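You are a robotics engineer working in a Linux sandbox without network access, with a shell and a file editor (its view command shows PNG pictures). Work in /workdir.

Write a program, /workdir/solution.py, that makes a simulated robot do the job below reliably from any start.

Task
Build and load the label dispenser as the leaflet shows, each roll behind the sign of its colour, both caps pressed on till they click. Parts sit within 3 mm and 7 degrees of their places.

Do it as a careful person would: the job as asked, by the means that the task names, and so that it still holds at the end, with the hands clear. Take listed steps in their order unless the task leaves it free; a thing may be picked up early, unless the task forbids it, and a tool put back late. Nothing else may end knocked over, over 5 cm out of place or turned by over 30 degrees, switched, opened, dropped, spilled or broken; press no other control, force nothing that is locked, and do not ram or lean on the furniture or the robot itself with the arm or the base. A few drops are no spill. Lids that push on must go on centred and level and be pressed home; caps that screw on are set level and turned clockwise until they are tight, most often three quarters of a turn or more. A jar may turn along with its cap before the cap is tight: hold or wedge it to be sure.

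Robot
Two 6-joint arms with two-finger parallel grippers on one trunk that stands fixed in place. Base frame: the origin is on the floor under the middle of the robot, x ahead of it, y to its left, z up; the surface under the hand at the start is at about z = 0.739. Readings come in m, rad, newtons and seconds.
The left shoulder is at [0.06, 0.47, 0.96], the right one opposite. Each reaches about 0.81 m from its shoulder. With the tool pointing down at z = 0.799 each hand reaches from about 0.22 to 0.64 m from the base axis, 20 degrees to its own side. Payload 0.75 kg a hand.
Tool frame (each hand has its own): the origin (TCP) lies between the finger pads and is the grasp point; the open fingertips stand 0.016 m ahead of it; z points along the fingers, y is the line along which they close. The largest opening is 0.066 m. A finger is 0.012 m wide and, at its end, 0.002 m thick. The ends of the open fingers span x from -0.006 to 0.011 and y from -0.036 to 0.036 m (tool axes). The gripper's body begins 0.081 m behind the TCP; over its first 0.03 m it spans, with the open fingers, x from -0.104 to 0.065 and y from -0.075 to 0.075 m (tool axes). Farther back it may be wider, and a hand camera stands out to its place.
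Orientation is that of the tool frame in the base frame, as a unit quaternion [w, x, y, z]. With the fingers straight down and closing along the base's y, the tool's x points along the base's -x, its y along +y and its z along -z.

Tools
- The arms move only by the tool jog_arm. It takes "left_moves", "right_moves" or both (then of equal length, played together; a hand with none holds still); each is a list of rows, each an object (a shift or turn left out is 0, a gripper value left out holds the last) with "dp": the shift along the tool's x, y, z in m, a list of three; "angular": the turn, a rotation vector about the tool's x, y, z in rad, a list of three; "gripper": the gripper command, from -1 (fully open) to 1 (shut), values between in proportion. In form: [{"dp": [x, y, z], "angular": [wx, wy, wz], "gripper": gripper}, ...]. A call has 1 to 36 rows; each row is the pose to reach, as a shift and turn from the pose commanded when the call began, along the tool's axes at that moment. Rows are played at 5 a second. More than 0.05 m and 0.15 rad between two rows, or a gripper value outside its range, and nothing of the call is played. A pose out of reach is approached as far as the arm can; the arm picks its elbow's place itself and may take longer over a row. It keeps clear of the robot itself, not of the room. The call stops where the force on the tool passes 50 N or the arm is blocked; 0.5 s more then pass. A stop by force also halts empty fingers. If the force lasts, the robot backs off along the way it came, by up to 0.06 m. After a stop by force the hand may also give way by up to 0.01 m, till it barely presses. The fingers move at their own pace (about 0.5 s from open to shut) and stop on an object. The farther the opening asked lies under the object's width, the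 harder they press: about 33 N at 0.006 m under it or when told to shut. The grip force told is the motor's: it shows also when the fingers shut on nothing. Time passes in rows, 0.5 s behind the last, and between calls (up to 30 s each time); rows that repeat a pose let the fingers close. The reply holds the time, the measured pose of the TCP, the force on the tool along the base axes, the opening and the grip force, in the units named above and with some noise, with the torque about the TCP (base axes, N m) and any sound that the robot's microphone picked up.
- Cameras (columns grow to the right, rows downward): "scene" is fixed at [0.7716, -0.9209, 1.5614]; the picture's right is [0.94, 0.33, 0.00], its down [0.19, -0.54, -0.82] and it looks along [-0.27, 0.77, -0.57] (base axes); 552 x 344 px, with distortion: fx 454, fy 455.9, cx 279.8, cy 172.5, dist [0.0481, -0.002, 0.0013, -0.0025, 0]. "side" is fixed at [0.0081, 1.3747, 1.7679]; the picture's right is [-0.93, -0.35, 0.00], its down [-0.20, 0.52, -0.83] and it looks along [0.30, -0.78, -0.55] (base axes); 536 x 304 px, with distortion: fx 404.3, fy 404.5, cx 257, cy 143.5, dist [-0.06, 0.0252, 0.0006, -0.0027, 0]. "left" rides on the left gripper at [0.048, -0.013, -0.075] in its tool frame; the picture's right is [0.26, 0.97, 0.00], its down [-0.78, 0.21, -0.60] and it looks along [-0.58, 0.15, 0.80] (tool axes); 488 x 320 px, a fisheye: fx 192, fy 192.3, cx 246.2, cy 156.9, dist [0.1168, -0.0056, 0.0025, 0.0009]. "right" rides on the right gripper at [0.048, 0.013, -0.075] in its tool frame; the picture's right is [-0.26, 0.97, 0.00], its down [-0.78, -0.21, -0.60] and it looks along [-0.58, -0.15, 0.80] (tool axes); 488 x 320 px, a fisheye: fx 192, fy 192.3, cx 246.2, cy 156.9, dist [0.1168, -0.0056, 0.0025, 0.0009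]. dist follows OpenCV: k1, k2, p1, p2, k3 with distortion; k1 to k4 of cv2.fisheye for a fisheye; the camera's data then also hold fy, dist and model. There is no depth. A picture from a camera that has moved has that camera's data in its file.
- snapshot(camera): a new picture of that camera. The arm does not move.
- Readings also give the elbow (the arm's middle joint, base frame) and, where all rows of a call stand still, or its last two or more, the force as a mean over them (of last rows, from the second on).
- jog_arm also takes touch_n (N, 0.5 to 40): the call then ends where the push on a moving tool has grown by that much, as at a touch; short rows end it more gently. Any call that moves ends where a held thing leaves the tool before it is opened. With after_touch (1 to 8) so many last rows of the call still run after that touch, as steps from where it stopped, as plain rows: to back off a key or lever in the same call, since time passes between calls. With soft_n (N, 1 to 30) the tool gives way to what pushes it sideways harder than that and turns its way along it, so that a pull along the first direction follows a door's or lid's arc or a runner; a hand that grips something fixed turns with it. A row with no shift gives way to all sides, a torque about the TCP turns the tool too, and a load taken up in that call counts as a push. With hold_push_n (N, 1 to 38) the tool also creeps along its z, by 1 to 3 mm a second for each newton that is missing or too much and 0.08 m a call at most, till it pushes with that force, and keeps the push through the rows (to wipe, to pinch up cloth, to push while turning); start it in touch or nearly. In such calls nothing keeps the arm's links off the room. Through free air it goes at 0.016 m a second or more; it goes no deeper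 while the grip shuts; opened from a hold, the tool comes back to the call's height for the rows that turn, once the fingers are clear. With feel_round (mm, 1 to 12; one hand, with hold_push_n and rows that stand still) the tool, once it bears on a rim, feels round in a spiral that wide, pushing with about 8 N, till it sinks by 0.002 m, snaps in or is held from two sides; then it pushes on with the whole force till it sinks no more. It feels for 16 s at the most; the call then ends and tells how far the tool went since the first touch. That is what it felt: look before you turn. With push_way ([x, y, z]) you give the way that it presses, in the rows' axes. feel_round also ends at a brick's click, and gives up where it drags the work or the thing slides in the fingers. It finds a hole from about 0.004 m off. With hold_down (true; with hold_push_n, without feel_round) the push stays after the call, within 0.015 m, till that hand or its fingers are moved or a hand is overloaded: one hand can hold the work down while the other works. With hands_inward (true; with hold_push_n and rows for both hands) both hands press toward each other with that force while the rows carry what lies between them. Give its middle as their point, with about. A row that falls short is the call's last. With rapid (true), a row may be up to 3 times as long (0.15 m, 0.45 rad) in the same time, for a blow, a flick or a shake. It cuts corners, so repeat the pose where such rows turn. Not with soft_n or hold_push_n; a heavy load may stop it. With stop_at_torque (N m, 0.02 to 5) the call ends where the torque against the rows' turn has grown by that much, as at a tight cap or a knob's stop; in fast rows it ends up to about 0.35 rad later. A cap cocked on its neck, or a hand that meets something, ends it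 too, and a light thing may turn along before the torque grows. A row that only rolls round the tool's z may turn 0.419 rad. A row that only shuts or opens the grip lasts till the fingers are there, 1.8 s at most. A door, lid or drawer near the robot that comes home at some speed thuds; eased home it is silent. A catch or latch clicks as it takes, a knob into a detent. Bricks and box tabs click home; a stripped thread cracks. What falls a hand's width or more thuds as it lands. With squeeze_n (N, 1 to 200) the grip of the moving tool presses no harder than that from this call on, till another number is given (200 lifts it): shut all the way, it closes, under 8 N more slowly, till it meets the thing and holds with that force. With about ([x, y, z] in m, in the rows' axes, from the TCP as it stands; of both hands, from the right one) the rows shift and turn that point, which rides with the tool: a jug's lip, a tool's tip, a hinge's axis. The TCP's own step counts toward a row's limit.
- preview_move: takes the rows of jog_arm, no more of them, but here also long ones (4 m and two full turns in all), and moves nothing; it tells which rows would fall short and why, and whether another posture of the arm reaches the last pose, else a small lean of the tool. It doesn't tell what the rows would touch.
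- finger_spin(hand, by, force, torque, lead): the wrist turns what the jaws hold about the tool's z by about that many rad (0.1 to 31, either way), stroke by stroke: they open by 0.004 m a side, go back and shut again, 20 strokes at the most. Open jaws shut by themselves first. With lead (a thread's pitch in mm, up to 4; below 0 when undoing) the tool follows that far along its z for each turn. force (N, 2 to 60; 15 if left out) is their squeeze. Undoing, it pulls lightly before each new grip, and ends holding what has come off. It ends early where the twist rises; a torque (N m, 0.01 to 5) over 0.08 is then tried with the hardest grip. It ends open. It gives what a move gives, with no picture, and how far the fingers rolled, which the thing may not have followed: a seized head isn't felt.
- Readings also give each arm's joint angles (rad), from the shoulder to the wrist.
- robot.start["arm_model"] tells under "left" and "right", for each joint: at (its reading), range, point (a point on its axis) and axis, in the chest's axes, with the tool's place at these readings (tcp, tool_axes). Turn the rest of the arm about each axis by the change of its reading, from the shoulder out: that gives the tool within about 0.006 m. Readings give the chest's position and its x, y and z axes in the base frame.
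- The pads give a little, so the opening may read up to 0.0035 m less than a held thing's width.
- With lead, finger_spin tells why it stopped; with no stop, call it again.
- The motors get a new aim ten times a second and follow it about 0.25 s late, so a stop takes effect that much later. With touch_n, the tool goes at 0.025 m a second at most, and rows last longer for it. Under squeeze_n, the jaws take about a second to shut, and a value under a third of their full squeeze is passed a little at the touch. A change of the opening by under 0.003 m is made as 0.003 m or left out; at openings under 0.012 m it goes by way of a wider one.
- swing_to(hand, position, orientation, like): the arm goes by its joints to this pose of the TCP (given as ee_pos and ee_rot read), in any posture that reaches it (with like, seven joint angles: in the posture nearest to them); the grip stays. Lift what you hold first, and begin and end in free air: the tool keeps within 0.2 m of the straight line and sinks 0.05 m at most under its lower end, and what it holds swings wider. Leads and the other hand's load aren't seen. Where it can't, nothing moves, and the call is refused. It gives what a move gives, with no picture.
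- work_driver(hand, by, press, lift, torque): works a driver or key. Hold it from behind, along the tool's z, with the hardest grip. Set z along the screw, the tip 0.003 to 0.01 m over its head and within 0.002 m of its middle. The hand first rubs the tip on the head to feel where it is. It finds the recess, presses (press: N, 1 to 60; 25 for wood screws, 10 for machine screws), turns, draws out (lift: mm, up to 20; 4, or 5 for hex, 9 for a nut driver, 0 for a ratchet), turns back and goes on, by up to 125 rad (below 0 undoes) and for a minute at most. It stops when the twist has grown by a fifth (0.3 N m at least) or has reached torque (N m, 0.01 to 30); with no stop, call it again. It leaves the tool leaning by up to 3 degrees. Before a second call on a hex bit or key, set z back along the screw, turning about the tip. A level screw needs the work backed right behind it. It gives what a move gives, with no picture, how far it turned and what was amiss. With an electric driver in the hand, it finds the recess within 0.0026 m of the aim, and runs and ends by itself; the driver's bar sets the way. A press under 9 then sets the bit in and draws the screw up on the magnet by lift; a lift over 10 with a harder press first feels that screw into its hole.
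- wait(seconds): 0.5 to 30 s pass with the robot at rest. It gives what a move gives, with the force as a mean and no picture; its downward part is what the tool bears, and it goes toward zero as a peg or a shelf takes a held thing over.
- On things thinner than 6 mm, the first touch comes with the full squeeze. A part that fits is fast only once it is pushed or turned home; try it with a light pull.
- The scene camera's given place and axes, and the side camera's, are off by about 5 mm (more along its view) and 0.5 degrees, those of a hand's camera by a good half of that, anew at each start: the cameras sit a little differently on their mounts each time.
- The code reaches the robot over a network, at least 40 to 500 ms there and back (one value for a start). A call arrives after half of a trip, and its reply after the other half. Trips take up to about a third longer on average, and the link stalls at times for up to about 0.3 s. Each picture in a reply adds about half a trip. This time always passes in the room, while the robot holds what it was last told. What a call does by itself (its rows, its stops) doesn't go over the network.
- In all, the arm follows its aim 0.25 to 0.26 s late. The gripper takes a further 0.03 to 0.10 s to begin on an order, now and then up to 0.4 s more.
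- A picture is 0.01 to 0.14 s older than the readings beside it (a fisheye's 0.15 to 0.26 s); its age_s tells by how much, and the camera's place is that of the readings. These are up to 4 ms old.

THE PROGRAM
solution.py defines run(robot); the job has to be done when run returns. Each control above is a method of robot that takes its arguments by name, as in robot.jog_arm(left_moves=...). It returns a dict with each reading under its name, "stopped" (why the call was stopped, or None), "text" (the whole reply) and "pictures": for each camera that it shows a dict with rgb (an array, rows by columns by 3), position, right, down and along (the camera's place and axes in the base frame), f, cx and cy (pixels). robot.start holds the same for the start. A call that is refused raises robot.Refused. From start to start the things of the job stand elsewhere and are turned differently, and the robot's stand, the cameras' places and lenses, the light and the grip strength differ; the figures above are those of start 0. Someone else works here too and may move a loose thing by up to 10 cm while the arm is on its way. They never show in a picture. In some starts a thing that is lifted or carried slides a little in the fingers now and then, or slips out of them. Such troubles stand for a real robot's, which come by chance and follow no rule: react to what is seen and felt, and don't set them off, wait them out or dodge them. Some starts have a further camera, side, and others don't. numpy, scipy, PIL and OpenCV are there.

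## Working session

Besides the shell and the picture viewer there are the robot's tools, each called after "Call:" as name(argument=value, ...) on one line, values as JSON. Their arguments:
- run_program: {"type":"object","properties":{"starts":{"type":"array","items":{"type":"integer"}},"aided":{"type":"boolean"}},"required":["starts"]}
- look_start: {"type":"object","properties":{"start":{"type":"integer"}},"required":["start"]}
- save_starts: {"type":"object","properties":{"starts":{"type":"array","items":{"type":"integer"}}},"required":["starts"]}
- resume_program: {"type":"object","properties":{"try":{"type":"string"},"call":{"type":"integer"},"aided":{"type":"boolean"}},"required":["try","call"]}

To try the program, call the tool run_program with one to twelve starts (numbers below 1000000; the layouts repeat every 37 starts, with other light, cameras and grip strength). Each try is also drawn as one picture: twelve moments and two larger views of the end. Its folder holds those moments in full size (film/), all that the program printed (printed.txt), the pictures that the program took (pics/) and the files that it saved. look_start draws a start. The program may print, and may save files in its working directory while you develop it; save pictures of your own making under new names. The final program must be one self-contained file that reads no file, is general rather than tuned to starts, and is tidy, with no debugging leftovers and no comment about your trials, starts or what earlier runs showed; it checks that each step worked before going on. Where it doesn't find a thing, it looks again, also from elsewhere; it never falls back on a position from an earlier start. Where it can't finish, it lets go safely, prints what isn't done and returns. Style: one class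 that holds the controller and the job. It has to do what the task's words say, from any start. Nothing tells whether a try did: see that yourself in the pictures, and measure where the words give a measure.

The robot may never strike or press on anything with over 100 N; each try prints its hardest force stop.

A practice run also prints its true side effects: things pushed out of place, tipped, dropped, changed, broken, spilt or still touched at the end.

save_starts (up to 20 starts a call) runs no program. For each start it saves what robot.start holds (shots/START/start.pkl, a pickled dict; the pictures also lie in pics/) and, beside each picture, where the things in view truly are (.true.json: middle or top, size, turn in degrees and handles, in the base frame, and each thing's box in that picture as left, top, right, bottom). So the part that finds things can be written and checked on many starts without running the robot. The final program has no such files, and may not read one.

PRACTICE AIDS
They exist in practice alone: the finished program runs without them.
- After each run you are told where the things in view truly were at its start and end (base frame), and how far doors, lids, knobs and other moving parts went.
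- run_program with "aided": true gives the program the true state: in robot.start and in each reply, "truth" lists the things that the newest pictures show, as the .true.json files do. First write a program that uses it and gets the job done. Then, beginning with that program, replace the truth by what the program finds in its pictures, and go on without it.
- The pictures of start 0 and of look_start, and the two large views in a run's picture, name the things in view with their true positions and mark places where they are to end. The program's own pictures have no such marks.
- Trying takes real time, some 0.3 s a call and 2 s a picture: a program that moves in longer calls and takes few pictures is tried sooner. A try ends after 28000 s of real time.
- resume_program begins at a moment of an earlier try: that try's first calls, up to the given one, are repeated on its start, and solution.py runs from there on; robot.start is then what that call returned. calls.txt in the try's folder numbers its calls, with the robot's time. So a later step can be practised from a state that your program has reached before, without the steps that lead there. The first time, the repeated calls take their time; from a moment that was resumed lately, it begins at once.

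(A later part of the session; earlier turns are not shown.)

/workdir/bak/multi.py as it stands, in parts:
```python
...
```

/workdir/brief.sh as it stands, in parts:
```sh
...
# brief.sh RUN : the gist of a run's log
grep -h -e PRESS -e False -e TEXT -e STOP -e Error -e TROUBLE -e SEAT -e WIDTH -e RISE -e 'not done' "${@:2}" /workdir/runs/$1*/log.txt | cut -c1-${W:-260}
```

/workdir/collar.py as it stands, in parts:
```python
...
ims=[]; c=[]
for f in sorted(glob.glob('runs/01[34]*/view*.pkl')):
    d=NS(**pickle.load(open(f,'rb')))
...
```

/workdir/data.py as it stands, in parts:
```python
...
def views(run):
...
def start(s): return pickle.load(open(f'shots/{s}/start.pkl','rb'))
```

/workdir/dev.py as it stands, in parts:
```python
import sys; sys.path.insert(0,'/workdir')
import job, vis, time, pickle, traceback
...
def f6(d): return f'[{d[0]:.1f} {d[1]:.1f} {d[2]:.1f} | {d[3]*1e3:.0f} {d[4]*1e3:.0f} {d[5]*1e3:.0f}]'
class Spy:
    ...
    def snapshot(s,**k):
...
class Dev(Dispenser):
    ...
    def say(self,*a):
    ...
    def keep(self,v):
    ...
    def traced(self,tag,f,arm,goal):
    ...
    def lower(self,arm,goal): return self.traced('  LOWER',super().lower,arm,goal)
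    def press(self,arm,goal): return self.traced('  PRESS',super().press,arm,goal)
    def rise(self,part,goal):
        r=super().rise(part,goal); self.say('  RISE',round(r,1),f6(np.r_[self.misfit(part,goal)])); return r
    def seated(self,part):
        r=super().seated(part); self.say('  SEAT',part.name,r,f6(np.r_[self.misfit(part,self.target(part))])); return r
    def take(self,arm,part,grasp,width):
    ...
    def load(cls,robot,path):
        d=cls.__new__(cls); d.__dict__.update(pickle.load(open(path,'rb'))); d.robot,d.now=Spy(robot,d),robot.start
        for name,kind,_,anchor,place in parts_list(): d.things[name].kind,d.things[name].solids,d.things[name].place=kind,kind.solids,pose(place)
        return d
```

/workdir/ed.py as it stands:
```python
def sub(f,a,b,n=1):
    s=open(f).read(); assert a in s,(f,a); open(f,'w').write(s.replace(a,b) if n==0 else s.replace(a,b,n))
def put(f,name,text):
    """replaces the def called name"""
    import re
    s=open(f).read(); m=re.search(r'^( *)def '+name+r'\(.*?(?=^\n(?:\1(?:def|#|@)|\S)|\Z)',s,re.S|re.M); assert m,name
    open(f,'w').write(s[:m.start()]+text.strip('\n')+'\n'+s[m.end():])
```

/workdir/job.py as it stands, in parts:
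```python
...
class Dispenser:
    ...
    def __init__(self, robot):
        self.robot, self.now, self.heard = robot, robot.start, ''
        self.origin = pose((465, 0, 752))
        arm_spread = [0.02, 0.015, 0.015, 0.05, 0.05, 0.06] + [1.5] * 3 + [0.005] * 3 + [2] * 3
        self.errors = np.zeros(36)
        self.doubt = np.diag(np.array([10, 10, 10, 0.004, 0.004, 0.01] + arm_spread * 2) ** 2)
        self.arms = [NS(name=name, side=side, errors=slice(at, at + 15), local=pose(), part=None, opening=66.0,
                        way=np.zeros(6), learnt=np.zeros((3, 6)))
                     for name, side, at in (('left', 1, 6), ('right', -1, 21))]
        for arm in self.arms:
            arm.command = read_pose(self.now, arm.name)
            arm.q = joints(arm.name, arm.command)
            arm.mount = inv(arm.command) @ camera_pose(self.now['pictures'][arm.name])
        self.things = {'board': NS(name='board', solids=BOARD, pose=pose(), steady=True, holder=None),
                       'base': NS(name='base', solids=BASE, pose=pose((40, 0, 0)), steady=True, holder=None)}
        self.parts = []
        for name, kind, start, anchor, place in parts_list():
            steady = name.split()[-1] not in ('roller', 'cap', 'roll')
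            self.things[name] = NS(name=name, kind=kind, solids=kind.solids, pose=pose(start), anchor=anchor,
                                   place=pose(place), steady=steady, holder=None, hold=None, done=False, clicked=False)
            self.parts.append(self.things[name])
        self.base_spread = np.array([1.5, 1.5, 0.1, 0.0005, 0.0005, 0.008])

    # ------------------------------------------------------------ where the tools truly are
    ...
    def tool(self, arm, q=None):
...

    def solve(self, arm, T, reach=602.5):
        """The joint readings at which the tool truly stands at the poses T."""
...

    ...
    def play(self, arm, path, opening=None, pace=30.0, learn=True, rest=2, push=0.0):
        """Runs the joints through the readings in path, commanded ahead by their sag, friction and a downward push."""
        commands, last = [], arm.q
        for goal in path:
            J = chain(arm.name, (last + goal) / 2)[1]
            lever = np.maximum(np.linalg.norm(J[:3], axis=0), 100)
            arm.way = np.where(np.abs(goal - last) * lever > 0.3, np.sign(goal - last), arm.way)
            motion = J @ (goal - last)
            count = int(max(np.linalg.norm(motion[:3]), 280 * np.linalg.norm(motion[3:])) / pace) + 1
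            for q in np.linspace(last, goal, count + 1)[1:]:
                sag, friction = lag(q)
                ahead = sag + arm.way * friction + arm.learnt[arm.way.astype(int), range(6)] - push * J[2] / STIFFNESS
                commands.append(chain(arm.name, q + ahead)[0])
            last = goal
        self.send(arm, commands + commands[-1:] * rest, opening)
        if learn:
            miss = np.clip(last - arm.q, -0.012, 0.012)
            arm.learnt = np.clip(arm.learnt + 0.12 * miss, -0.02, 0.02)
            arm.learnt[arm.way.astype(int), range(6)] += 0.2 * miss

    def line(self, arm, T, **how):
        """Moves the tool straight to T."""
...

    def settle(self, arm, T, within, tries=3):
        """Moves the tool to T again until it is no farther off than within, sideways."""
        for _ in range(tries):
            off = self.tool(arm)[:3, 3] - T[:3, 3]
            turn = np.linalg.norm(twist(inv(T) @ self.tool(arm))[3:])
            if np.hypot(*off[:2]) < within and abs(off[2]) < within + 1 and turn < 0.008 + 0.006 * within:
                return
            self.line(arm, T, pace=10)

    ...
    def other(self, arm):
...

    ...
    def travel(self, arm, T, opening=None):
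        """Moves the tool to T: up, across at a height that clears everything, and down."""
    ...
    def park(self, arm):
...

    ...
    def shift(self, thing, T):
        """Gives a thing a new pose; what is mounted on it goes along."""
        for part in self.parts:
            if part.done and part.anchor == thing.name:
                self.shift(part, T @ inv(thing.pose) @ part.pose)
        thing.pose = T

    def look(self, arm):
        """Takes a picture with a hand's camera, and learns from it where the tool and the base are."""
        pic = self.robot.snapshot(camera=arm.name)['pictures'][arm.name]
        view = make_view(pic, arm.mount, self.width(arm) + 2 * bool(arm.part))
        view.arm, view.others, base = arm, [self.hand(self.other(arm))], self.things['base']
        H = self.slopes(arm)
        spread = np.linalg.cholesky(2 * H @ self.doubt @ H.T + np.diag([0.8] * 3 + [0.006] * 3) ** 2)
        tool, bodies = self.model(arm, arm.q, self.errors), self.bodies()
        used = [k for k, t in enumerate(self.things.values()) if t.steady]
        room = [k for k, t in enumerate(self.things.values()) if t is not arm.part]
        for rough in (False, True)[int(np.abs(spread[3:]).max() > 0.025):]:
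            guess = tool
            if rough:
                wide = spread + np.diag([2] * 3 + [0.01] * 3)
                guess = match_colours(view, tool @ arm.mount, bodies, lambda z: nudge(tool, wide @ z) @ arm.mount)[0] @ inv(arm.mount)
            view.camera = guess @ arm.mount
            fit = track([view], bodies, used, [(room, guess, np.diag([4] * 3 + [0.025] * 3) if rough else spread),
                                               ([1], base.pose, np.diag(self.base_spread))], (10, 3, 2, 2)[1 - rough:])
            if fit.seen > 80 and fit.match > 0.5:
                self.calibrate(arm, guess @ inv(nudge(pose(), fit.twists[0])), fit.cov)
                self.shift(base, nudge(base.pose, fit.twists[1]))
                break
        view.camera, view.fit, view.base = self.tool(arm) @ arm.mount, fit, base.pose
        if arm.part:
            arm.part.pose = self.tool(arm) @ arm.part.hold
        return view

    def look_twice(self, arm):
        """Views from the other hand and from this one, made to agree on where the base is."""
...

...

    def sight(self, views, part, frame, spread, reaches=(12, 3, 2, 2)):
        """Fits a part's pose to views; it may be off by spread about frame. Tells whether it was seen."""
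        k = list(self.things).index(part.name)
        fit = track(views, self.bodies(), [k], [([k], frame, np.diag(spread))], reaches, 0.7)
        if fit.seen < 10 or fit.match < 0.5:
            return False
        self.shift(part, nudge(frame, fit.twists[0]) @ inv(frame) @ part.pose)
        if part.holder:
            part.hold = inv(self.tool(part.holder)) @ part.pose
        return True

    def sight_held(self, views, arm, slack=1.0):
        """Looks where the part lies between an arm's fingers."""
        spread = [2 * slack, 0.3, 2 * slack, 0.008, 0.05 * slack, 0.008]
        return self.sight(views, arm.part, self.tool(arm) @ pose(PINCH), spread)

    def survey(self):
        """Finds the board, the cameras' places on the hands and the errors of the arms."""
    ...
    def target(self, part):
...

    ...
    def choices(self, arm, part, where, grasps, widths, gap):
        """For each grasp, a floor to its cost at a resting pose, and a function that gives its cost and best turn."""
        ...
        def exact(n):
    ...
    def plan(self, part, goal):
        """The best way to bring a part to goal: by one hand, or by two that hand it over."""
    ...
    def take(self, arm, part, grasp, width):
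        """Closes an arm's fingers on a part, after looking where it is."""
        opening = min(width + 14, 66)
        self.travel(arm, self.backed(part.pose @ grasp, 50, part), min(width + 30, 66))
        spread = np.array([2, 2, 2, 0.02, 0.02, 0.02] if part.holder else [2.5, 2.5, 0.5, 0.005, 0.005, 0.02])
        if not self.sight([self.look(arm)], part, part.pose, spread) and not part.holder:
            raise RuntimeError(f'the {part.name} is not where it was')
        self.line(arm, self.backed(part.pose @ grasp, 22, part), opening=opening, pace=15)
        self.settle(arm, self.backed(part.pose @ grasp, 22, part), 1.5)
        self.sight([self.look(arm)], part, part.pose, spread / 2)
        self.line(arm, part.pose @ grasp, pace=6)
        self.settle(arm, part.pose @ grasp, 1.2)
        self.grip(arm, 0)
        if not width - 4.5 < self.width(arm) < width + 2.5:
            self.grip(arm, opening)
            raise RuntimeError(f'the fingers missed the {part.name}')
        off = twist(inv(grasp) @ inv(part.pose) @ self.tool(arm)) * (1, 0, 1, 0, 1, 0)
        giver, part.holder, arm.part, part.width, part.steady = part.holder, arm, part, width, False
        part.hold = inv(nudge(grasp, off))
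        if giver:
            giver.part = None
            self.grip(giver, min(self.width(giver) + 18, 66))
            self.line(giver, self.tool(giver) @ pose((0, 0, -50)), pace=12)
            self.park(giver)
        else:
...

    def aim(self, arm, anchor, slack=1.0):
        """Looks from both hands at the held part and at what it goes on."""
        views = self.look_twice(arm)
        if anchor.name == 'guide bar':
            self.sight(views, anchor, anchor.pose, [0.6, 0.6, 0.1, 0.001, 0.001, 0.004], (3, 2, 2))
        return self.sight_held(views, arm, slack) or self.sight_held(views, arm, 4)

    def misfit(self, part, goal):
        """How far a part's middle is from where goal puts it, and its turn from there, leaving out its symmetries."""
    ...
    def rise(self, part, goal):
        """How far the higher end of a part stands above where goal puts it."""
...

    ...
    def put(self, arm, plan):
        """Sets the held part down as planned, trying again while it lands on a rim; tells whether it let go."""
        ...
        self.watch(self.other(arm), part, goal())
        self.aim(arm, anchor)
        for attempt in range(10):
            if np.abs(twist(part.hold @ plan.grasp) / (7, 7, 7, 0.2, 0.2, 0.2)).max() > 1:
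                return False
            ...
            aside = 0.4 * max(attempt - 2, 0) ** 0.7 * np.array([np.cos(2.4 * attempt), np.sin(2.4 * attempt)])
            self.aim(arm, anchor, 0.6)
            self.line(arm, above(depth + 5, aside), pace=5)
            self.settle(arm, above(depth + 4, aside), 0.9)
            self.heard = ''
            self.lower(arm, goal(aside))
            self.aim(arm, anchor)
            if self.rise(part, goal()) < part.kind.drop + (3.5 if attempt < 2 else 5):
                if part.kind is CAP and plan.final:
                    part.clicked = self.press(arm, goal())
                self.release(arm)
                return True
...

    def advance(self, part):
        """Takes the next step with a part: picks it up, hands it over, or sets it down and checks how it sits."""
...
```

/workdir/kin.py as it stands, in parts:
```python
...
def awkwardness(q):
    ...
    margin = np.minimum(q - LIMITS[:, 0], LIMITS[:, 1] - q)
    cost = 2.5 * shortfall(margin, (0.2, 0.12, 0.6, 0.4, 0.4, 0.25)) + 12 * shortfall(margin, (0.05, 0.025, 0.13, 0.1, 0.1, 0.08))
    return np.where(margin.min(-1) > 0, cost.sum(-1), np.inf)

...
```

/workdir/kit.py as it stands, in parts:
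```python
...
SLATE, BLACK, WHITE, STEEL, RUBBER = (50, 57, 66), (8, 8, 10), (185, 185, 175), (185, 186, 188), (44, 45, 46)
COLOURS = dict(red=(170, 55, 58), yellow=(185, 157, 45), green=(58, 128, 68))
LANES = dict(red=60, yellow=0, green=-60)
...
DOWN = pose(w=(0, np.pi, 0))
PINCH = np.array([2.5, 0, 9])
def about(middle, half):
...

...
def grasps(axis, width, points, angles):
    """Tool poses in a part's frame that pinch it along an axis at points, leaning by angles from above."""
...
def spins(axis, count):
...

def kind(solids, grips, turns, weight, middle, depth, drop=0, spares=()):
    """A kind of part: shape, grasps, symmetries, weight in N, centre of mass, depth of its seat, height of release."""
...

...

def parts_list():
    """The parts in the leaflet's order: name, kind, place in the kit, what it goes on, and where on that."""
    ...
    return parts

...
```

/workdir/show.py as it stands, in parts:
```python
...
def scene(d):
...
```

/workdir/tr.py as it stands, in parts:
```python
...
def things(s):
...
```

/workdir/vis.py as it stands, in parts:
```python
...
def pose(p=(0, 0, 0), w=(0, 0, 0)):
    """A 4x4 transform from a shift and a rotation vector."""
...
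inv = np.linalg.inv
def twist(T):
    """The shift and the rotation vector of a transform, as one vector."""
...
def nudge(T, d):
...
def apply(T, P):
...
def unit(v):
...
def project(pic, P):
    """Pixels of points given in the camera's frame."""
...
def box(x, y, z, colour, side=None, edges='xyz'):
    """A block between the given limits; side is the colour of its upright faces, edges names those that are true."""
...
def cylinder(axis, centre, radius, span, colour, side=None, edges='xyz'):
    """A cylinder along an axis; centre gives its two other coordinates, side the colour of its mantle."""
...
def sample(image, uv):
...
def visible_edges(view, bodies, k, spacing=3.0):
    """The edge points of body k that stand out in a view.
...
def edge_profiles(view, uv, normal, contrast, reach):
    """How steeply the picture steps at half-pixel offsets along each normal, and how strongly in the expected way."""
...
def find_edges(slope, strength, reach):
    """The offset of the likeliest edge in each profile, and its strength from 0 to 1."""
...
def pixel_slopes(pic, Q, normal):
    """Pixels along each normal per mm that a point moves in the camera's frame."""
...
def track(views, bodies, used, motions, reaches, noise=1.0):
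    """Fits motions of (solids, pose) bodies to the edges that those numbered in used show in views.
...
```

```bash
cd /workdir && python - <<'E'
from ed import *
sub('kin.py',"(0.05, 0.025, 0.13, 0.1, 0.1, 0.08)","(0.05, 0.03, 0.35, 0.1, 0.1, 0.08)")
s=open('kit.py').read(); a=s.index('def kind('); b=s.index('def parts_list')
s=s[:a]+'''def kind(solids, grips, turns, middle, drop=0, spares=(), **facts):
    """A kind of part.

    turns are its symmetries, middle its centre of mass, weight in N. Its seat is depth deep and leaves it play
    in the six motions; it is let go from the height drop. spares are places to set it down on the way."""
    return NS(solids=solids, grasps=np.array([g for g, _ in grips]), widths=np.array([w for _, w in grips]),
              turns=np.array(turns), middle=np.array(middle, float), drop=drop, spares=spares, **facts)

LEANS = np.arange(-75, 76, 5)
DIVIDER = kind([box((-50, 50), (-2.6, 2.6), (0, 39.3), WHITE),
                *(box(about(x, half - bevel), (-2.6, 2.6), (39.3, 51 + bevel), WHITE, edges=edges)
                  for x, half in ((-41.3, 8.7), (0, 19.5), (41.3, 8.7)) for bevel, edges in ((0, 'z'), (4, 'xy')))],
               grasps(1, 5, [(x, 0, z) for x, z in ((-42, 45), (-40, 33), (-20, 33), (0, 38), (20, 33), (40, 33), (42, 45))], LEANS),
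               spins(2, 2), middle=(0, 0, 26), weight=0.35, depth=12, play=(0.2, 0.15, 0.03, 0.03, 0.001, 0.002))
ROLLER = kind([cylinder(1, (0, 0), 6, (-95, 95), STEEL, (150, 152, 155), edges=''),
               *(cylinder(1, (0, 0), 8.8, (s * 95.3, s * 103.9), RUBBER) for s in (-1, 1))],
              grasps(0, 12, [(0, y, 0) for y in (-18, -9, 0, 9, 18)], LEANS[1::2]),
              spins(1, 24), middle=(0, 0, 0), weight=1.0, depth=16, play=(0.3, 2, 0.05, 0.001, 0.001, 0.002),
              drop=6, spares=[('base', pose((-2, 0, 51.1))), ('base', pose((-40, 0, 27)))])
BAR = kind([box((-11.9, 11.9), (-109.8, 109.8), (0, 12), STEEL),
            *(cylinder(2, (0, y), 4.6, (12, 12.02), (30, 30, 30)) for y in (-98, 98)),
            *(box((-3.8, 3.8), about(y, 18.7), (12, 12.02), (110, 112, 115)) for y in LANES.values())],
           grasps(0, 24, [(0, y, 7) for y in (-20, -10, 0, 10, 20)], LEANS),
           spins(2, 1), middle=(0, 0, 6), weight=1.0, depth=21, play=(1, 1, 0.03, 0.001, 0.001, 0.008))
CAP = kind([cylinder(2, (0, 0), 9.4, (0, 17.3), RUBBER)], grasps(0, 19, [(0, 0, 13)], LEANS),
           spins(2, 24), middle=(0, 0, 9), weight=0.05, depth=9, play=(1, 1, 1, 0.001, 0.001, 0.001))
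ROLLS = {name: kind([cylinder(1, (0, 0), 34.5, (-23, 23), colour, (205, 205, 200)),
                     cylinder(1, (0, 0), 34.52, (-20.9, 20.9), colour),
                     cylinder(1, (0, 0), 12.7, (-23.02, 23.02), (55, 40, 25))], grasps(1, 46, [(0, 0, 28)], LEANS[1::2]),
                    spins(1, 36), middle=(0, 0, 0), weight=1.2, depth=16, play=(0.4, 2, 0.4, 0.002, 0.001, 0.005))
         for name, colour in COLOURS.items()}
SIGNS = {name: kind([box((-3, 3), (-18, 18), (0, 35), colour)],
                    grasps(0, 6, [(0, -13, 29), (0, 0, 25), (0, 13, 29)], LEANS) + grasps(1, 36, [(0, 0, 26)], LEANS),
                    spins(2, 1), middle=(0, 0, 17), weight=0.6, depth=9, play=(0.5, 0.5, 0.1, 0.005, 0.05, 0.02))
         for name, colour in COLOURS.items()}
# Poses of the shut fingers with their lowest corner just over the middle of a cap.
PRESSES = np.array([pose((0, 0, 19), (0, a, 0)) @ DOWN @ pose((5 * np.sign(a) - 3.3, 0, -18)) for a in np.radians(LEANS[5:-5])])

'''+s[b:]
s=s.replace('51.3','51.1').replace('82.3','81.6')
open('kit.py','w').write(s)
sub('job.py',"        self.base_spread = np.array([1.5, 1.5, 0.1, 0.0005, 0.0005, 0.008])\n","")
sub('job.py',"([1], base.pose, np.diag(self.base_spread))","(built, base.pose, np.diag([0.6, 0.6, 0.03, 1e-4, 1e-4, 0.003]))")
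sub('job.py',"        room = [k for k, t in enumerate(self.things.values()) if t is not arm.part]\n","        room = [k for k, t in enumerate(self.things.values()) if t is not arm.part]\n        built = [k for k, t in enumerate(self.things.values()) if t.done]\n")
sub('job.py',"pose=pose(), steady=True, holder=None)","pose=pose(), steady=True, holder=None, done=False)")
sub('job.py',"pose=pose((40, 0, 0)), steady=True, holder=None)","pose=pose((40, 0, 0)), steady=True, holder=None, done=True)")
sub('job.py',"        if learn:\n","        if learn and last[2] > 0.55:\n")
put('job.py','sight','''
    def fit(self, views, part, start, frame, spread, reach):
        """Fits a part's pose to the edges in views, beginning at start, which may be off by spread about frame."""
        bodies = [(part.solids, start)] + self.bodies(part)
        fit = track(views, bodies, [0], [([0], frame, np.diag(spread))], (reach, 3, 2, 2), 0.8)
        fit.pose = nudge(frame, fit.twists[0]) @ inv(frame) @ start
        fit.match *= min(fit.seen / 16, 1)
        return fit

    def sight(self, views, part, frame, spread):
        """Corrects a part's pose from views, by much only where they clearly ask for it; tells whether it was seen."""
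        near, wide = (self.fit(views, part, part.pose, frame, np.multiply(spread, scale), reach) for scale, reach in ((1, 3), (4, 14)))
        fit = wide if wide.match > near.match + 0.08 else near
        if fit.match > 0.5:
            self.shift(part, fit.pose)
        return fit.match > 0.5
''')
sub('job.py',"        thing.pose = T\n","        thing.pose = T\n        if thing.holder:\n            thing.hold = inv(self.tool(thing.holder)) @ T\n")
put('job.py','sight_held','''
    def sight_held(self, views, arm):
        """Looks where the part lies between an arm's fingers."""
        swing = 0.001 if arm.part.name.endswith('roll') else 0.02
        return self.sight(views, arm.part, self.tool(arm) @ pose(PINCH), [0.8, 0.15, 0.8, 0.003, swing, 0.003])
''')
sub('job.py',"np.array([2, 2, 2, 0.02, 0.02, 0.02] if part.holder else [2.5, 2.5, 0.5, 0.005, 0.005, 0.02])","np.array([1.2, 1.2, 1.2, 0.015, 0.015, 0.015] if part.holder else [1.2, 1.2, 0.2, 0.002, 0.002, 0.01])")
sub('job.py',"part.pose, spread / 2)","part.pose, spread * 0.7)")
sub('job.py',"def aim(self, arm, anchor, slack=1.0):","def aim(self, arm, anchor):")
sub('job.py',"[0.6, 0.6, 0.1, 0.001, 0.001, 0.004], (3, 2, 2))","np.multiply(BAR.play, 0.3))")
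sub('job.py',"self.sight_held(views, arm, slack) or self.sight_held(views, arm, 4)","self.sight_held(views, arm)")
sub('job.py',"self.aim(arm, anchor, 0.6)","self.aim(arm, anchor)")
sub('job.py',"""            self.heard = ''
            self.lower""","""            self.lower""")
sub('job.py',"""self.rise(part, goal()) < part.kind.drop + (3.5 if attempt < 2 else 5):
                if part.kind is CAP and plan.final:
                    part.clicked = self.press(arm, goal())
""","""self.rise(part, anchor.pose @ plan.place) < part.kind.drop + (4 if attempt < 2 else 5):
""")
sub('job.py',"        self.aim(arm, anchor)\n        for attempt","        self.aim(arm, anchor)\n        self.heard = ''\n        for attempt")
put('job.py','press','''
    def press(self, part):
        """Presses on a cap with shut fingers, harder and harder; tells whether it clicked."""
        options = [(self.choices(arm, part, part.pose, PRESSES, np.zeros(len(PRESSES)), 0), arm) for arm in self.arms]
        (_, k), n, arm = min(((option.exact(n), n, arm) for option, arm in options for n in np.argsort(option.floor)[:5]),
                             key=lambda choice: choice[0])
        above = lambda height: pose((0, 0, height)) @ part.pose @ CAP.turns[k] @ PRESSES[n]
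        self.park(self.other(arm))
        self.travel(arm, above(25), 30)
        self.sight([self.look(arm)], part, part.pose, np.multiply(CAP.play, 0.5))
        self.line(arm, above(10), opening=0, pace=6)
        self.settle(arm, above(5), 1.0)
        self.line(arm, above(-4), pace=2, learn=False)
        for push in range(8, 50, 4):
            if 'snap' not in self.heard and self.now[arm.name + '_wrist_force'][2] < 43:
                self.play(arm, [arm.q], learn=False, push=push)
        self.line(arm, above(25), pace=5, learn=False)
        return 'snap' in self.heard
''')
sub('job.py',"""            views = self.look_twice(arm)
            part.pose = self.things[plan.anchor].pose @ plan.place
            part.done = self.sight(views, part, part.pose, [1.5, 1.5, 2, 0.03, 0.02, 0.02]) and self.seated(part)
""","""            part.done = self.seated(self.look_twice(arm), part, self.things[plan.anchor].pose @ plan.place) and plan.final
            if part.done and part.kind is CAP:
                part.done = 'snap' in self.heard or self.press(part) or self.press(part)
            part.steady = part.done and part.kind in (DIVIDER, BAR)
""".replace("part.kind in (DIVIDER, BAR)","(part.kind is DIVIDER or part.kind is BAR)"))
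put('job.py','seated','''
    def seated(self, views, part, seat):
        """Finds from views how a part lies at its seat; tells whether it is down in it and centred."""
        snug = self.fit(views, part, seat, seat, part.kind.play, 8)
        loose = self.fit(views, part, seat, seat, [2, 3, 4, 0.04, 0.04, 0.03], 14)
        fit = loose if loose.match > snug.match + 0.15 else snug
        self.shift(part, fit.pose)
        shift, turn = self.misfit(part, seat)
        return fit.match > 0.45 and np.hypot(*shift[:2]) < 2.0 and abs(shift[2]) < 3 and np.linalg.norm(turn) < 0.1
''')
sub('job.py',", clicked=False)",")")
s=open('dev.py').read(); a=s.index('    def sight('); b=s.index('    def settle')
s=s[:a]+'''    def fit(self,views,part,start,frame,spread,reach):
        f=super().fit(views,part,start,frame,spread,reach); self.fits=getattr(self,'fits',[])[-1:]+[f'{f.seen} {f.match:.2f} {f6(f.twists[0])}']
        if hasattr(views[-1],'keep'): views[-1].keep['sights'].append((part.name,start,frame,spread,[v.n for v in views if hasattr(v,'n')]))
        return f
    def sight(self,views,part,frame,spread):
        ok=super().sight(views,part,frame,spread); self.say('    sight',part.name,ok,*self.fits,'at',f6(twist(part.pose)))
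        for v in views: self.keep(v)
        return ok
'''+s[b:]
s=s.replace("    def press(self,arm,goal): return self.traced('  PRESS',super().press,arm,goal)\n","""    def press(self,part):
        t=[]; play=self.play
        def spy(a,path,**k):
            play(a,path,**k)
            if k.get('learn')==False: t.append(f"{a.name[0]}{k.get('push',0)}:{(apply(self.tool(a),(3.3,0,18))-part.pose[:3,3]).round(1)}F{self.now[a.name+'_wrist_force'][2]:.0f}")
        self.play=spy
        try: return super().press(part)
        finally: del self.play; self.say('  PRESS',t[0],*t[-3:-1])
""")
s=s.replace("""    def seated(self,part):
        r=super().seated(part); self.say('  SEAT',part.name,r,f6(np.r_[self.misfit(part,self.target(part))])); return r""","""    def seated(self,views,part,seat):
        r=super().seated(views,part,seat); self.say('  SEAT',part.name,r,*self.fits)
        for v in views: self.keep(v)
        return r""")
open('dev.py','w').write(s)
E
cat > solution.py <<'E'
import sys; sys.path.insert(0,'/workdir')
from dev import *
def run(robot):
    t=time.time(); state=open('/workdir/resume.txt').read().strip()
    if robot.start['t']>1: d=Dev.load(robot,'/workdir/runs/'+state)
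    else: d=Dev(robot); d.survey()
    for p in d.parts[:9 if robot.start['t']>1 else 15]:
        try:
            for _ in range(8):
                if not p.done: d.advance(p)
        except Exception as e:
            d.say('TROUBLE',repr(e),traceback.format_exc() if type(e) is not RuntimeError else ''); d.robot.snapshot(camera='scene')
        if any(a.part for a in d.arms): break
    d.robot.snapshot(camera='scene')
    print('wall',round(time.time()-t),'cpu',round(time.process_time()),[p.name for p in d.parts if not p.done])
E
ls runs/014_start3 | grep state | sort -t_ -k2 -n | tail -5 | xargs; echo 014_start3/state_262.pkl > resume.txt
```

```text
state_239.pkl state_262.pkl state_272.pkl state_302.pkl state_313.pkl
```

```bash
cd /workdir && python - <<'E'
from ed import *
sub('dev.py',"        return d\n","        d.things['board'].done,d.things['base'].done=False,True\n        return d\n")
E
```

```text
(no output)
```

Call:
resume_program(try="014_start3", call=262, aided=true)

```text
start 3: the program ran to its end; ended at 739 s after 90 calls; force stops 0; side effects: none; picture: runs/015_start3/film.png
truly, at the start (base frame, m): divider plate middle [0.493, 0.258, 0.783], turned -94.0 degrees; divider plate middle [0.49, 0.214, 0.783], turned -94.0 degrees; divider plate middle [0.486, 0.169, 0.783], turned -94.0 degrees; divider plate middle [0.483, 0.124, 0.783], turned -94.0 degrees; roller middle [0.315, 0.204, 0.772], turned -94.0 degrees; roller middle [0.371, 0.2, 0.772], turned -94.0 degrees; sticker roll middle [0.46, -0.333, 0.791], turned -94.0 degrees; lane sign middle [0.35, -0.401, 0.773], turned -94.0 degrees; sticker roll middle [0.454, -0.418, 0.791], turned -94.0 degrees; lane sign middle [0.361, -0.251, 0.773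], turned -94.0 degrees; sticker roll middle [0.466, -0.248, 0.791], turned -94.0 degrees; lane sign middle [0.356, -0.326, 0.773], turned -94.0 degrees; guide bar middle [0.29, -0.055, 0.77], turned -94.0 degrees; push cap middle [0.28, -0.255, 0.765], turned -94.0 degrees; push cap middle [0.275, -0.325, 0.765], turned -94.0 degrees; dispenser base middle [0.434, -0.066, 0.78], turned -94.0 degrees
truly, at the end (base frame, m): divider plate middle [0.465, 0.022, 0.789], turned -94.0 degrees; divider plate middle [0.461, -0.038, 0.789], turned -94.0 degrees; divider plate middle [0.456, -0.098, 0.789], turned 86.0 degrees; divider plate middle [0.452, -0.157, 0.789], turned 86.0 degrees; roller middle [0.485, -0.068, 0.807], turned -94.0 degrees; roller middle [0.433, -0.063, 0.807], turned -94.0 degrees; sticker roll middle [0.46, -0.333, 0.791], turned -94.0 degrees; lane sign middle [0.35, -0.401, 0.773], turned -94.0 degrees; sticker roll middle [0.454, -0.418, 0.791], turned -94.0 degrees; lane sign middle [0.361, -0.251, 0.773], turned -94.0 degrees; sticker roll middle [0.466, -0.248, 0.791], turned -94.0 degrees; lane sign middle [0.356, -0.326, 0.773], turned -94.0 degrees; guide bar middle [0.371, -0.061, 0.79], turned -94.0 degrees; push cap middle [0.366, 0.018, 0.805], turned -124.0 degrees; push cap middle [0.363, -0.161, 0.808], turned -82.0 degrees; dispenser base middle [0.434, -0.066, 0.78], turned -94.0 degrees
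wall 177 cpu 20 ['left cap', 'right cap', 'yellow roll', 'red roll', 'green roll', 'red sign', 'yellow sign', 'green sign']
```

```bash
cd /workdir && grep -v ' look ' runs/015_start3/log.txt | cut -c1-230
```

```text
262 plan left cap 3.0s cost 3.7 right at [ 0.  0. 13.] dir [ 0. -5.] cam 79
266     sight left cap True 45 0.80 [-0.3 -0.4 -0.0 | 0 -0 -0] 45 0.80 [-0.2 -0.3 -0.4 | 2 -2 -0] at [-100.3 -200.4 -0.0 | 0 -0 -0]
268     settle [1.5 0.3 1.1 | 4 -5 -2] [1.1 0.3 0.6 | 2 -4 0]
269     sight left cap True 47 0.81 [-0.1 -0.1 -0.0 | 0 -0 -0] 47 0.81 [-0.1 0.0 -0.3 | 1 -1 -0] at [-100.4 -200.5 -0.1 | 0 -0 -0]
270     settle [0.1 0.6 -0.5 | 1 0 -4]
273     sight left cap True 29 0.72 [-0.2 0.0 0.8 | 0 -16 0] 34 0.88 [-4.0 -0.6 6.0 | -2 190 -0] at [-99.6 -198.9 19.2 | -185 0 2]
273   TOOK left cap w 18.0 slip [-0.6 -1.5 5.1 | 193 -2 -0]
273 plan left cap 0.0s cost 0.4 right at [-0.6 -4.  17.8] dir [ 0.1 -4.5] cam 79
278     sight left cap False 56 0.50 [-0.0 -0.1 0.3 | 0 -6 0] 57 0.50 [0.1 -0.2 0.6 | -1 -20 0] at [-26.1 97.7 75.4 | -5 2 -520]
281     sight left cap False 54 0.45 [0.2 -0.0 0.1 | -0 -7 0] 50 0.40 [1.6 0.0 -1.4 | 0 -20 -0] at [-25.8 96.9 57.8 | -8 -2 -520]
285     settle [0.1 -1.1 -0.5 | -6 1 -3] [-0.5 -1.6 -2.7 | -7 3 -3] [1.0 2.0 3.9 | 9 -4 -2] [-0.6 -1.3 -3.6 | -3 5 -1]
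288   LOWER 8:(0.2 0.6 8.0 F1) 4:(-0.3 0.3 3.2 F-4) 1:(1.1 1.4 0.3 F1)  9 -7 0]
290     sight left cap True 57 0.43 [0.2 -0.0 0.1 | -0 -4 0] 45 0.70 [5.0 0.5 -4.5 | -2 -196 -0] at [-24.9 98.0 44.8 | 203 -57 -524]
290   RISE 7.3 [-1.7 -1.4 4.7 | 180 -106 -0]
294     sight left cap True 40 0.74 [0.1 0.0 -0.1 | 0 -10 0] 40 0.77 [0.6 0.2 -0.6 | 3 -51 0] at [-33.8 79.7 57.4 | 16 -6 -526]
298     settle [-11.8 -20.5 -0.7 | 5 -3 1] [-12.0 -21.2 -2.1 | -2 2 2] [-11.9 -21.0 -1.6 | 3 0 1] [-11.7 -21.1 -1.7 | 1 1 2]
302   LOWER 5:(-12.0 -21.4 2.6 F2) 2:(-11.5 -20.5 1.6 F1) -2:(-11.6 -20.8 0.8 F3) -2:(-11.4 -20.0 0.4 F3)  4 -2 1]
304     sight left cap True 42 0.60 [-0.0 0.1 0.2 | -0 -14 0] 42 0.62 [0.4 0.2 -0.3 | 2 -57 0] at [-34.4 77.9 40.2 | 16 -4 -527]
304   RISE 0.4 [-13.1 -20.3 0.2 | 15 -8 0]
309   SEAT left cap False 89 0.19 [1.8 -0.7 0.8 | -0 0 0] 89 0.23 [1.4 -1.7 2.3 | -16 -2 -0]
309 plan left cap 3.0s cost 1.8 left at [ 0.  0. 13.] dir [-0. -0.] cam 75
313     sight left cap False 44 0.30 [1.0 0.3 0.0 | -0 0 -0] 44 0.27 [1.3 0.7 0.0 | -0 0 0] at [-20.1 96.9 40.7 | -1 0 -1]
313 TROUBLE RuntimeError('the left cap is not where it was') 
314 plan right cap 2.3s cost 2.4 right at [ 0.  0. 13.] dir [0. 0.] cam 75
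317     sight right cap True 46 0.80 [-0.3 -0.5 -0.0 | 0 -0 -0] 46 0.80 [-0.2 -0.3 -0.4 | 2 -2 -0] at [-100.3 -270.5 -0.0 | 0 -0 -0]
319     settle [0.6 1.8 1.2 | 5 -1 -3] [-0.1 1.0 0.3 | 3 -2 -3]
320     sight right cap True 48 0.81 [-0.1 -0.0 -0.0 | 0 -0 -0] 48 0.81 [0.0 0.2 -0.4 | 1 -1 -0] at [-100.4 -270.5 -0.1 | 0 -0 -0]
322     settle [0.9 0.9 -0.0 | 2 -2 -3] [0.5 -0.0 -0.3 | -0 1 -6]
325     sight right cap True 28 0.71 [0.2 -0.0 0.7 | 0 -7 0] 32 0.88 [-3.0 -0.5 4.3 | -1 201 0] at [-100.0 -270.2 20.6 | -194 56 1]
325   TOOK right cap w 17.6 slip [-1.0 -1.7 3.8 | 189 -52 0]
325 plan right cap 0.0s cost 0.2 right at [-1.7 -4.2 16.5] dir [-0.2 -0.3] cam 75
331     sight right cap False 63 0.48 [-0.1 -0.0 0.2 | -0 6 0] 62 0.47 [1.3 -0.4 -2.7 | 2 39 0] at [-25.5 -99.0 76.2 | -1 3 265]
334     sight right cap False 63 0.49 [-0.4 -0.0 0.6 | -0 6 0] 54 0.52 [2.8 -0.1 -5.9 | 1 4 0] at [-25.9 -98.6 59.6 | -2 -3 260]
335     settle [-0.3 0.4 1.0 | -1 -1 -1]
339   LOWER 7:(0.2 -0.1 7.8 F3) 4:(0.7 -0.1 4.1 F4) 0:(1.7 0.9 2.0 F4) -0:(1.9 1.0 1.7 F4)  3 -5 3]
341     sight right cap True 62 0.52 [-0.4 -0.1 0.5 | 0 10 0] 60 0.53 [1.6 -0.1 -3.7 | -2 0 1] at [-24.1 -96.7 41.2 | -8 -5 261]
341   RISE 1.3 [1.5 1.3 1.2 | -7 -6 0]
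346   SEAT right cap False 91 0.56 [0.9 -3.1 0.4 | 0 0 -0] 90 0.58 [0.8 -3.6 0.7 | -8 7 -0]
346 plan right cap 2.5s cost 1.9 right at [ 0.  0. 13.] dir [-0. -0.] cam 75
350     sight right cap False 46 0.33 [0.6 -1.1 0.0 | 0 0 -0] 45 0.36 [2.0 2.2 -0.0 | 0 -0 -0] at [-24.9 -100.8 40.4 | -1 0 -3]
350 TROUBLE RuntimeError('the right cap is not where it was') 
```

```bash
cd /workdir && cat > capshape.py <<'E'
from show import *
ims=[]; c=[]
for f in sorted(glob.glob('runs/01[34]*/view*.pkl')):
    d=NS(**pickle.load(open(f,'rb')))
    for n,y in (('left cap',-200),('right cap',-270)):
        if np.abs(d.state[n][:3,3]-(-100,y,0)).max()>2 or 'start2' in f: continue
        p=np.array([-100,y,9.]); v=d.camera[:3,3]-p; uv=project(d.pic,apply(inv(d.camera),p))
        if 20<uv[1]<300 and 30<uv[0]<450: c.append((np.linalg.norm(v),f,p,v))
for order,cnt in ((lambda t:t[0],3),(lambda t:t[0]+900*unit(t[3])[2],5)):
  for _,f,p,v in sorted(c,key=order):
    d=load(f.split('/')[1],int(f[-7:-4])); view,_=scene(d)
    u=unit(np.cross(v,(0,0,1))); w=unit(np.cross(u,v)); A,B=np.meshgrid(np.arange(-15,15,.125),np.arange(17,-17,-.125))
    P=p+A[...,None]*u+B[...,None]*w; uv=project(d.pic,apply(inv(d.camera),P))
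    if sample(view.free,uv).mean()<.8: continue
    im=cv2.remap(d.pic['rgb'][:,:,::-1].copy(),uv.astype(np.float32),None,cv2.INTER_CUBIC); im=(255*(im/200.).clip(0,1)**.5).astype(np.uint8)
    for z in (0,17.3):
        for a in np.arange(0,6.28,.3):
            q=p+(9.4*np.cos(a),9.4*np.sin(a),z-9)-d.camera[:3,3]; q=q*(v@v)/-(q@v)+v; cv2.circle(im,(int((q@u+15)*8),int((17-q@w)*8)),1,(0,255,0),-1)
    cv2.putText(im,f'{np.degrees(np.arcsin(unit(v)[2])):.0f}/{np.linalg.norm(v):.0f}',(2,15),0,.45,(0,255,255)); ims.append(im)
    if len(ims)==cnt: break
cv2.imwrite('v/b.png',np.hstack(ims))
E
python capshape.py; grep -e '^273.*look' -e '^27[78].*look' -e '^34[56].*look' -e '^350.*look' runs/015_start3/log.txt | cut -c1-20 | xargs
```

```text
273 look 94 r 509 277 look 95 l 805 278 look 96 r 493 345 look 117 l 664 346 look 118 r 654 350 look 119 r 790
```

View /workdir/v/b.png

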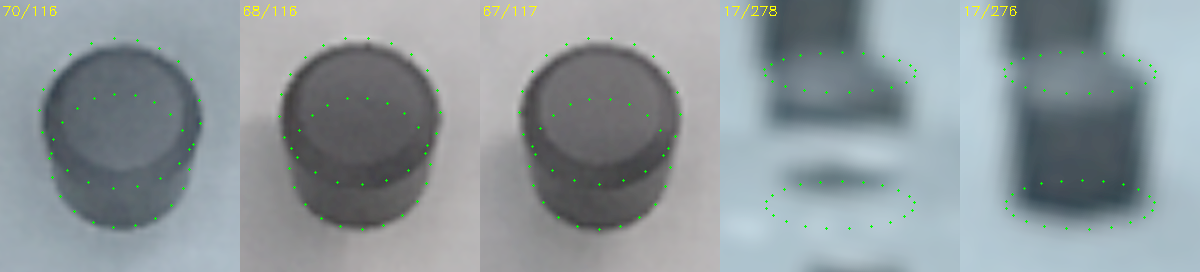

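```bash
cd /workdir && S=3 H=45 python multi.py "015:94:left cap" "015:95:left cap" "015:96:left cap" "015:117:right cap" "015:118:right cap" "015:119:right cap"
```

```text
(no output)
```

View /workdir/v/a.png

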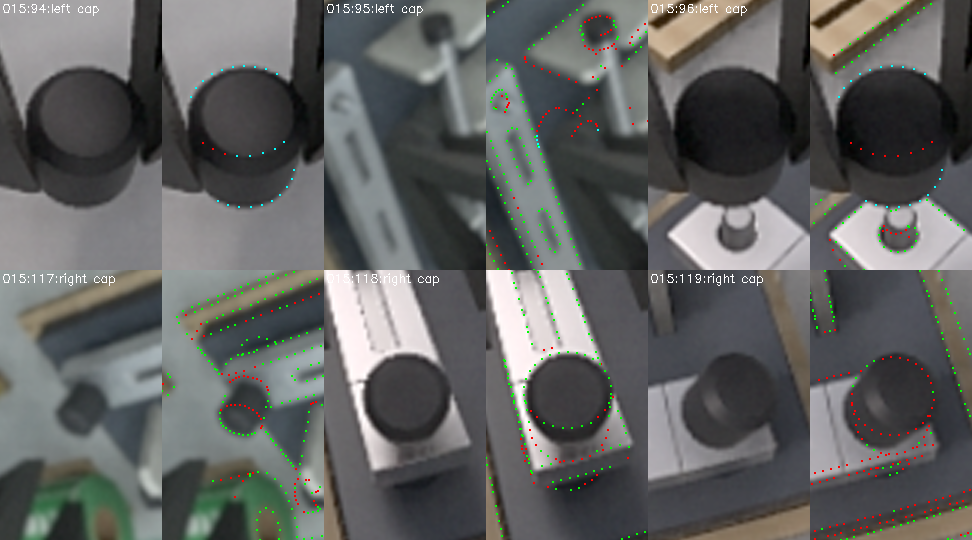

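```bash
cd /workdir && grep ' look ' runs/015_start3/log.txt | tail -12 | cut -c1-120; S=1.3 C=2 python show.py 015 118 119; python err.py 014_start3 'guide bar' 255 275 | tail -3
```

```text
317   look 108 r 735 0.85 [0.2 0.0 0.3 | -3 -1 1] base [-0.9 -0.4 -0.0 | -1 -0 0] w 49.0
320   look 109 r 588 0.85 [0.2 -0.1 -0.0 | -0 2 0] base [-0.9 -0.4 -0.0 | -1 -0 -0] w 32.9
325   look 110 r 485 0.87 [-0.1 0.0 0.2 | 1 1 0] base [-0.9 -0.6 -0.0 | -1 -0 0] w 17.6
330   look 111 l 649 0.81 [-0.1 -0.6 0.1 | 2 4 2] base [-1.2 -0.3 -0.0 | -1 -0 0] w 66.1
331   look 112 r 661 0.84 [-0.1 -0.1 -0.4 | -1 -4 0] base [-1.4 0.2 -0.0 | -1 -0 -2] w 17.6
333   look 113 l 683 0.78 [-0.2 0.8 -0.0 | -5 -2 2] base [-1.4 0.1 -0.0 | -1 -0 -1] w 66.1
334   look 114 r 664 0.86 [-0.0 0.1 0.7 | -0 2 1] base [-1.6 -0.1 -0.0 | -1 -0 -3] w 17.6
340   look 115 l 660 0.79 [-0.2 0.1 -0.1 | 2 -0 0] base [-1.3 0.0 -0.0 | -1 0 -2] w 66.1
341   look 116 r 687 0.9 [0.1 0.2 -0.1 | 1 0 0] base [-1.3 -0.2 -0.0 | -1 -0 -3] w 17.6
345   look 117 l 664 0.8 [0.1 0.1 0.1 | -0 -1 1] base [-1.3 0.0 -0.0 | -1 0 -2] w 66.1
346   look 118 r 654 0.79 [-0.0 0.2 -0.4 | 1 -0 0] base [-1.4 0.1 -0.0 | -1 -0 -3] w 25.7
350   look 119 r 790 0.8 [-0.3 -0.2 0.0 | 0 1 -1] base [0.9 -0.2 -0.0 | -1 0 -2] w 48.8
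266 [-23.7   0.1  34.4] [-0.8  0.1 -0.8]
268 [-23.7   0.1  34.4] [ 0.5  0.5 -0.8]
272 [-23.7   0.1  34.4] [ 0.4  0.8 -0.8]
```

View /workdir/v/a.png

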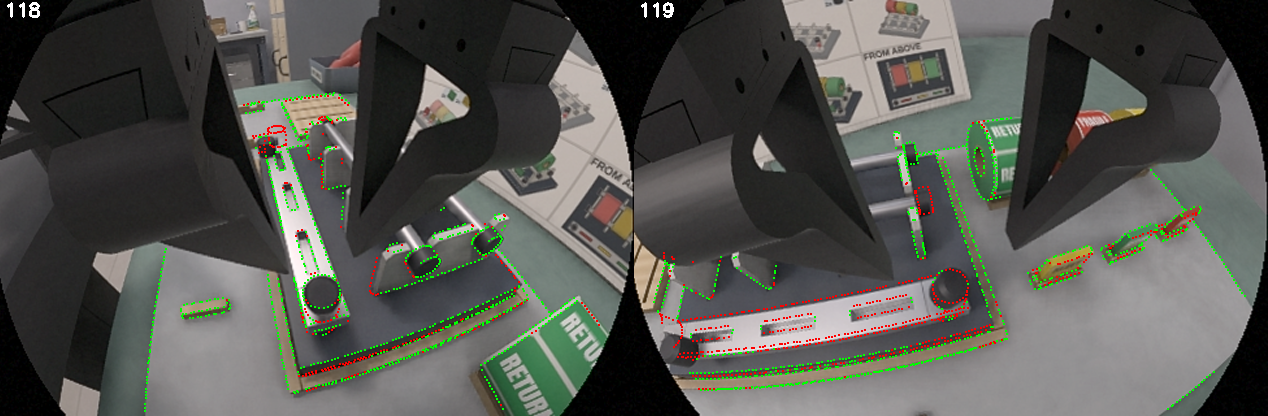

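```bash
cd /workdir && cat > dims.py <<'E'
# corrections to the faces of the model's boxes from many views
import sys
from show import *
from multiprocessing import Pool
np.set_printoptions(suppress=True,precision=1,linewidth=200)
def one(f):
    run=f.split('/')[1]; n=int(f[-7:-4]); d=load(run,n); view,bodies=scene(d); names=list(d.state); bodies[1]=(BASE,pose((40,0,0)))
    tool=d.camera@inv(d.mount); fit=track([view],bodies,[0,1],[(list(range(17)),tool,np.diag([.9]*3+[.007]*3))],(3,2,2))
    if fit.seen<300 or fit.match<.7: return []
    view.camera=tool@inv(nudge(pose(),fit.twists[0]))@d.mount; rows=[]
    for k in (0,1):
        S,T=bodies[k]; e=visible_edges(view,bodies,k); M=inv(view.camera)@T; Q=apply(M,e.P)
        off,w=find_edges(*edge_profiles(view,project(d.pic,Q),e.normal,e.contrast,3),3); G=pixel_slopes(d.pic,Q,e.normal)@M[:3,:3]
        for j,s in enumerate(S):
            if s.axis is not None: continue
            on=np.c_[abs(e.P-s.lo)<1e-6,abs(e.P-s.hi)<1e-6]; i=(on.sum(1)>=2)&((e.P>=s.lo-1e-6)&(e.P<=s.hi+1e-6)).all(1)&(np.linalg.norm(Q,axis=1)<260)
            if i.any(): rows.append((k,j,np.c_[G,G][i]*on[i],off[i],w[i]))
    return rows
F=sorted(glob.glob('runs/01[34]*/view*.pkl')); R=[r for o in Pool(2).map(one,[f for f in F if int(f[-7:-4])>6]) for r in o]
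for k,j in sorted({r[:2] for r in R}):
    A,b,w=(np.concatenate([r[i] for r in R if r[:2]==(k,j)]) for i in (2,3,4)); x=np.zeros(6); s=(BOARD,BASE)[k][j]
    if len(b)<2500: continue
    for _ in range(10): u=w/(1+((b-A@x)/.6)**2); x=np.linalg.solve(A.T@(A*u[:,None])+20*np.eye(6),A.T@(u*b))
    print(k,j,len(b),s.lo,s.hi,'->',x,f'{(w*(abs(b)<1)).mean():.2f} {(w*(abs(b-A@x)<1)).mean():.2f}')
E
OMP_NUM_THREADS=1 python dims.py
```

```text
0 1 31465 [-150. -390.  -12.] [150. 390.   0.] -> [-0.1 -0.  -0.3 -0.   0.  -0.1] 0.98 0.98
0 2 19819 [ 17. 175.   0.] [133. 345.  10.] -> [ 0.   0.2  0.1  0.2  0.1 -0.1] 0.91 0.91
0 3 17105 [ -54.6 -134.5    0. ] [-47.  134.5   6. ] -> [ 0.3  0.1  0.2 -0.1 -0.3  0.1] 0.89 0.89
0 4 12208 [ 127.  -134.5    0. ] [134.6 134.5   6. ] -> [ 0.4  0.1  0.2 -0.3 -0.3  0.1] 0.72 0.74
0 5 9562 [ -47.  -134.6    0. ] [ 127. -127.    6.] -> [ 0.   0.2 -0.3  0.  -0.2  0.2] 0.88 0.88
0 6 13519 [-47. 127.   0.] [127.  134.6   6. ] -> [-0.1  0.1  0.2  0.1 -0.4  0.3] 0.90 0.92
0 7 7613 [-120.  176.    0.] [-20. 184.  16.] -> [-0.1  0.1 -0.1 -0.2  0.  -0. ] 0.79 0.79
0 10 3146 [-123.    61.2    0. ] [-87.   68.8   8. ] -> [-0.1  0.  -0.  -0.3 -0.  -0.1] 0.91 0.91
0 12 2877 [ -16.1 -212.     0. ] [ -13.1 -168.     8. ] -> [ 0.7 -0.3  0.1 -0.1 -0.3 -0.2] 0.69 0.77
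1 0 35932 [ -85. -125.    0.] [ 85. 125.  18.] -> [-0.2 -0.1 -1.   0.2  0.1 -0.3] 0.85 0.86
1 1 8982 [-26.6  87.   18. ] [74.6 93.  18. ] -> [ 0.1  0.2  0.  -0.  -0.  -0. ] 0.97 0.97
1 2 7076 [-26.6  27.   18. ] [74.6 33.  18. ] -> [ 0.2  0.1  0.  -0.1 -0.   0. ] 0.94 0.94
1 3 4887 [-26.6 -33.   18. ] [ 74.6 -27.   18. ] -> [ 0.3 -0.   0.  -0.1  0.1  0.1] 0.92 0.92
1 4 4296 [-26.6 -93.   18. ] [ 74.6 -87.   18. ] -> [ 0.4  0.   0.   0.1 -0.2 -0.2] 0.85 0.86
```

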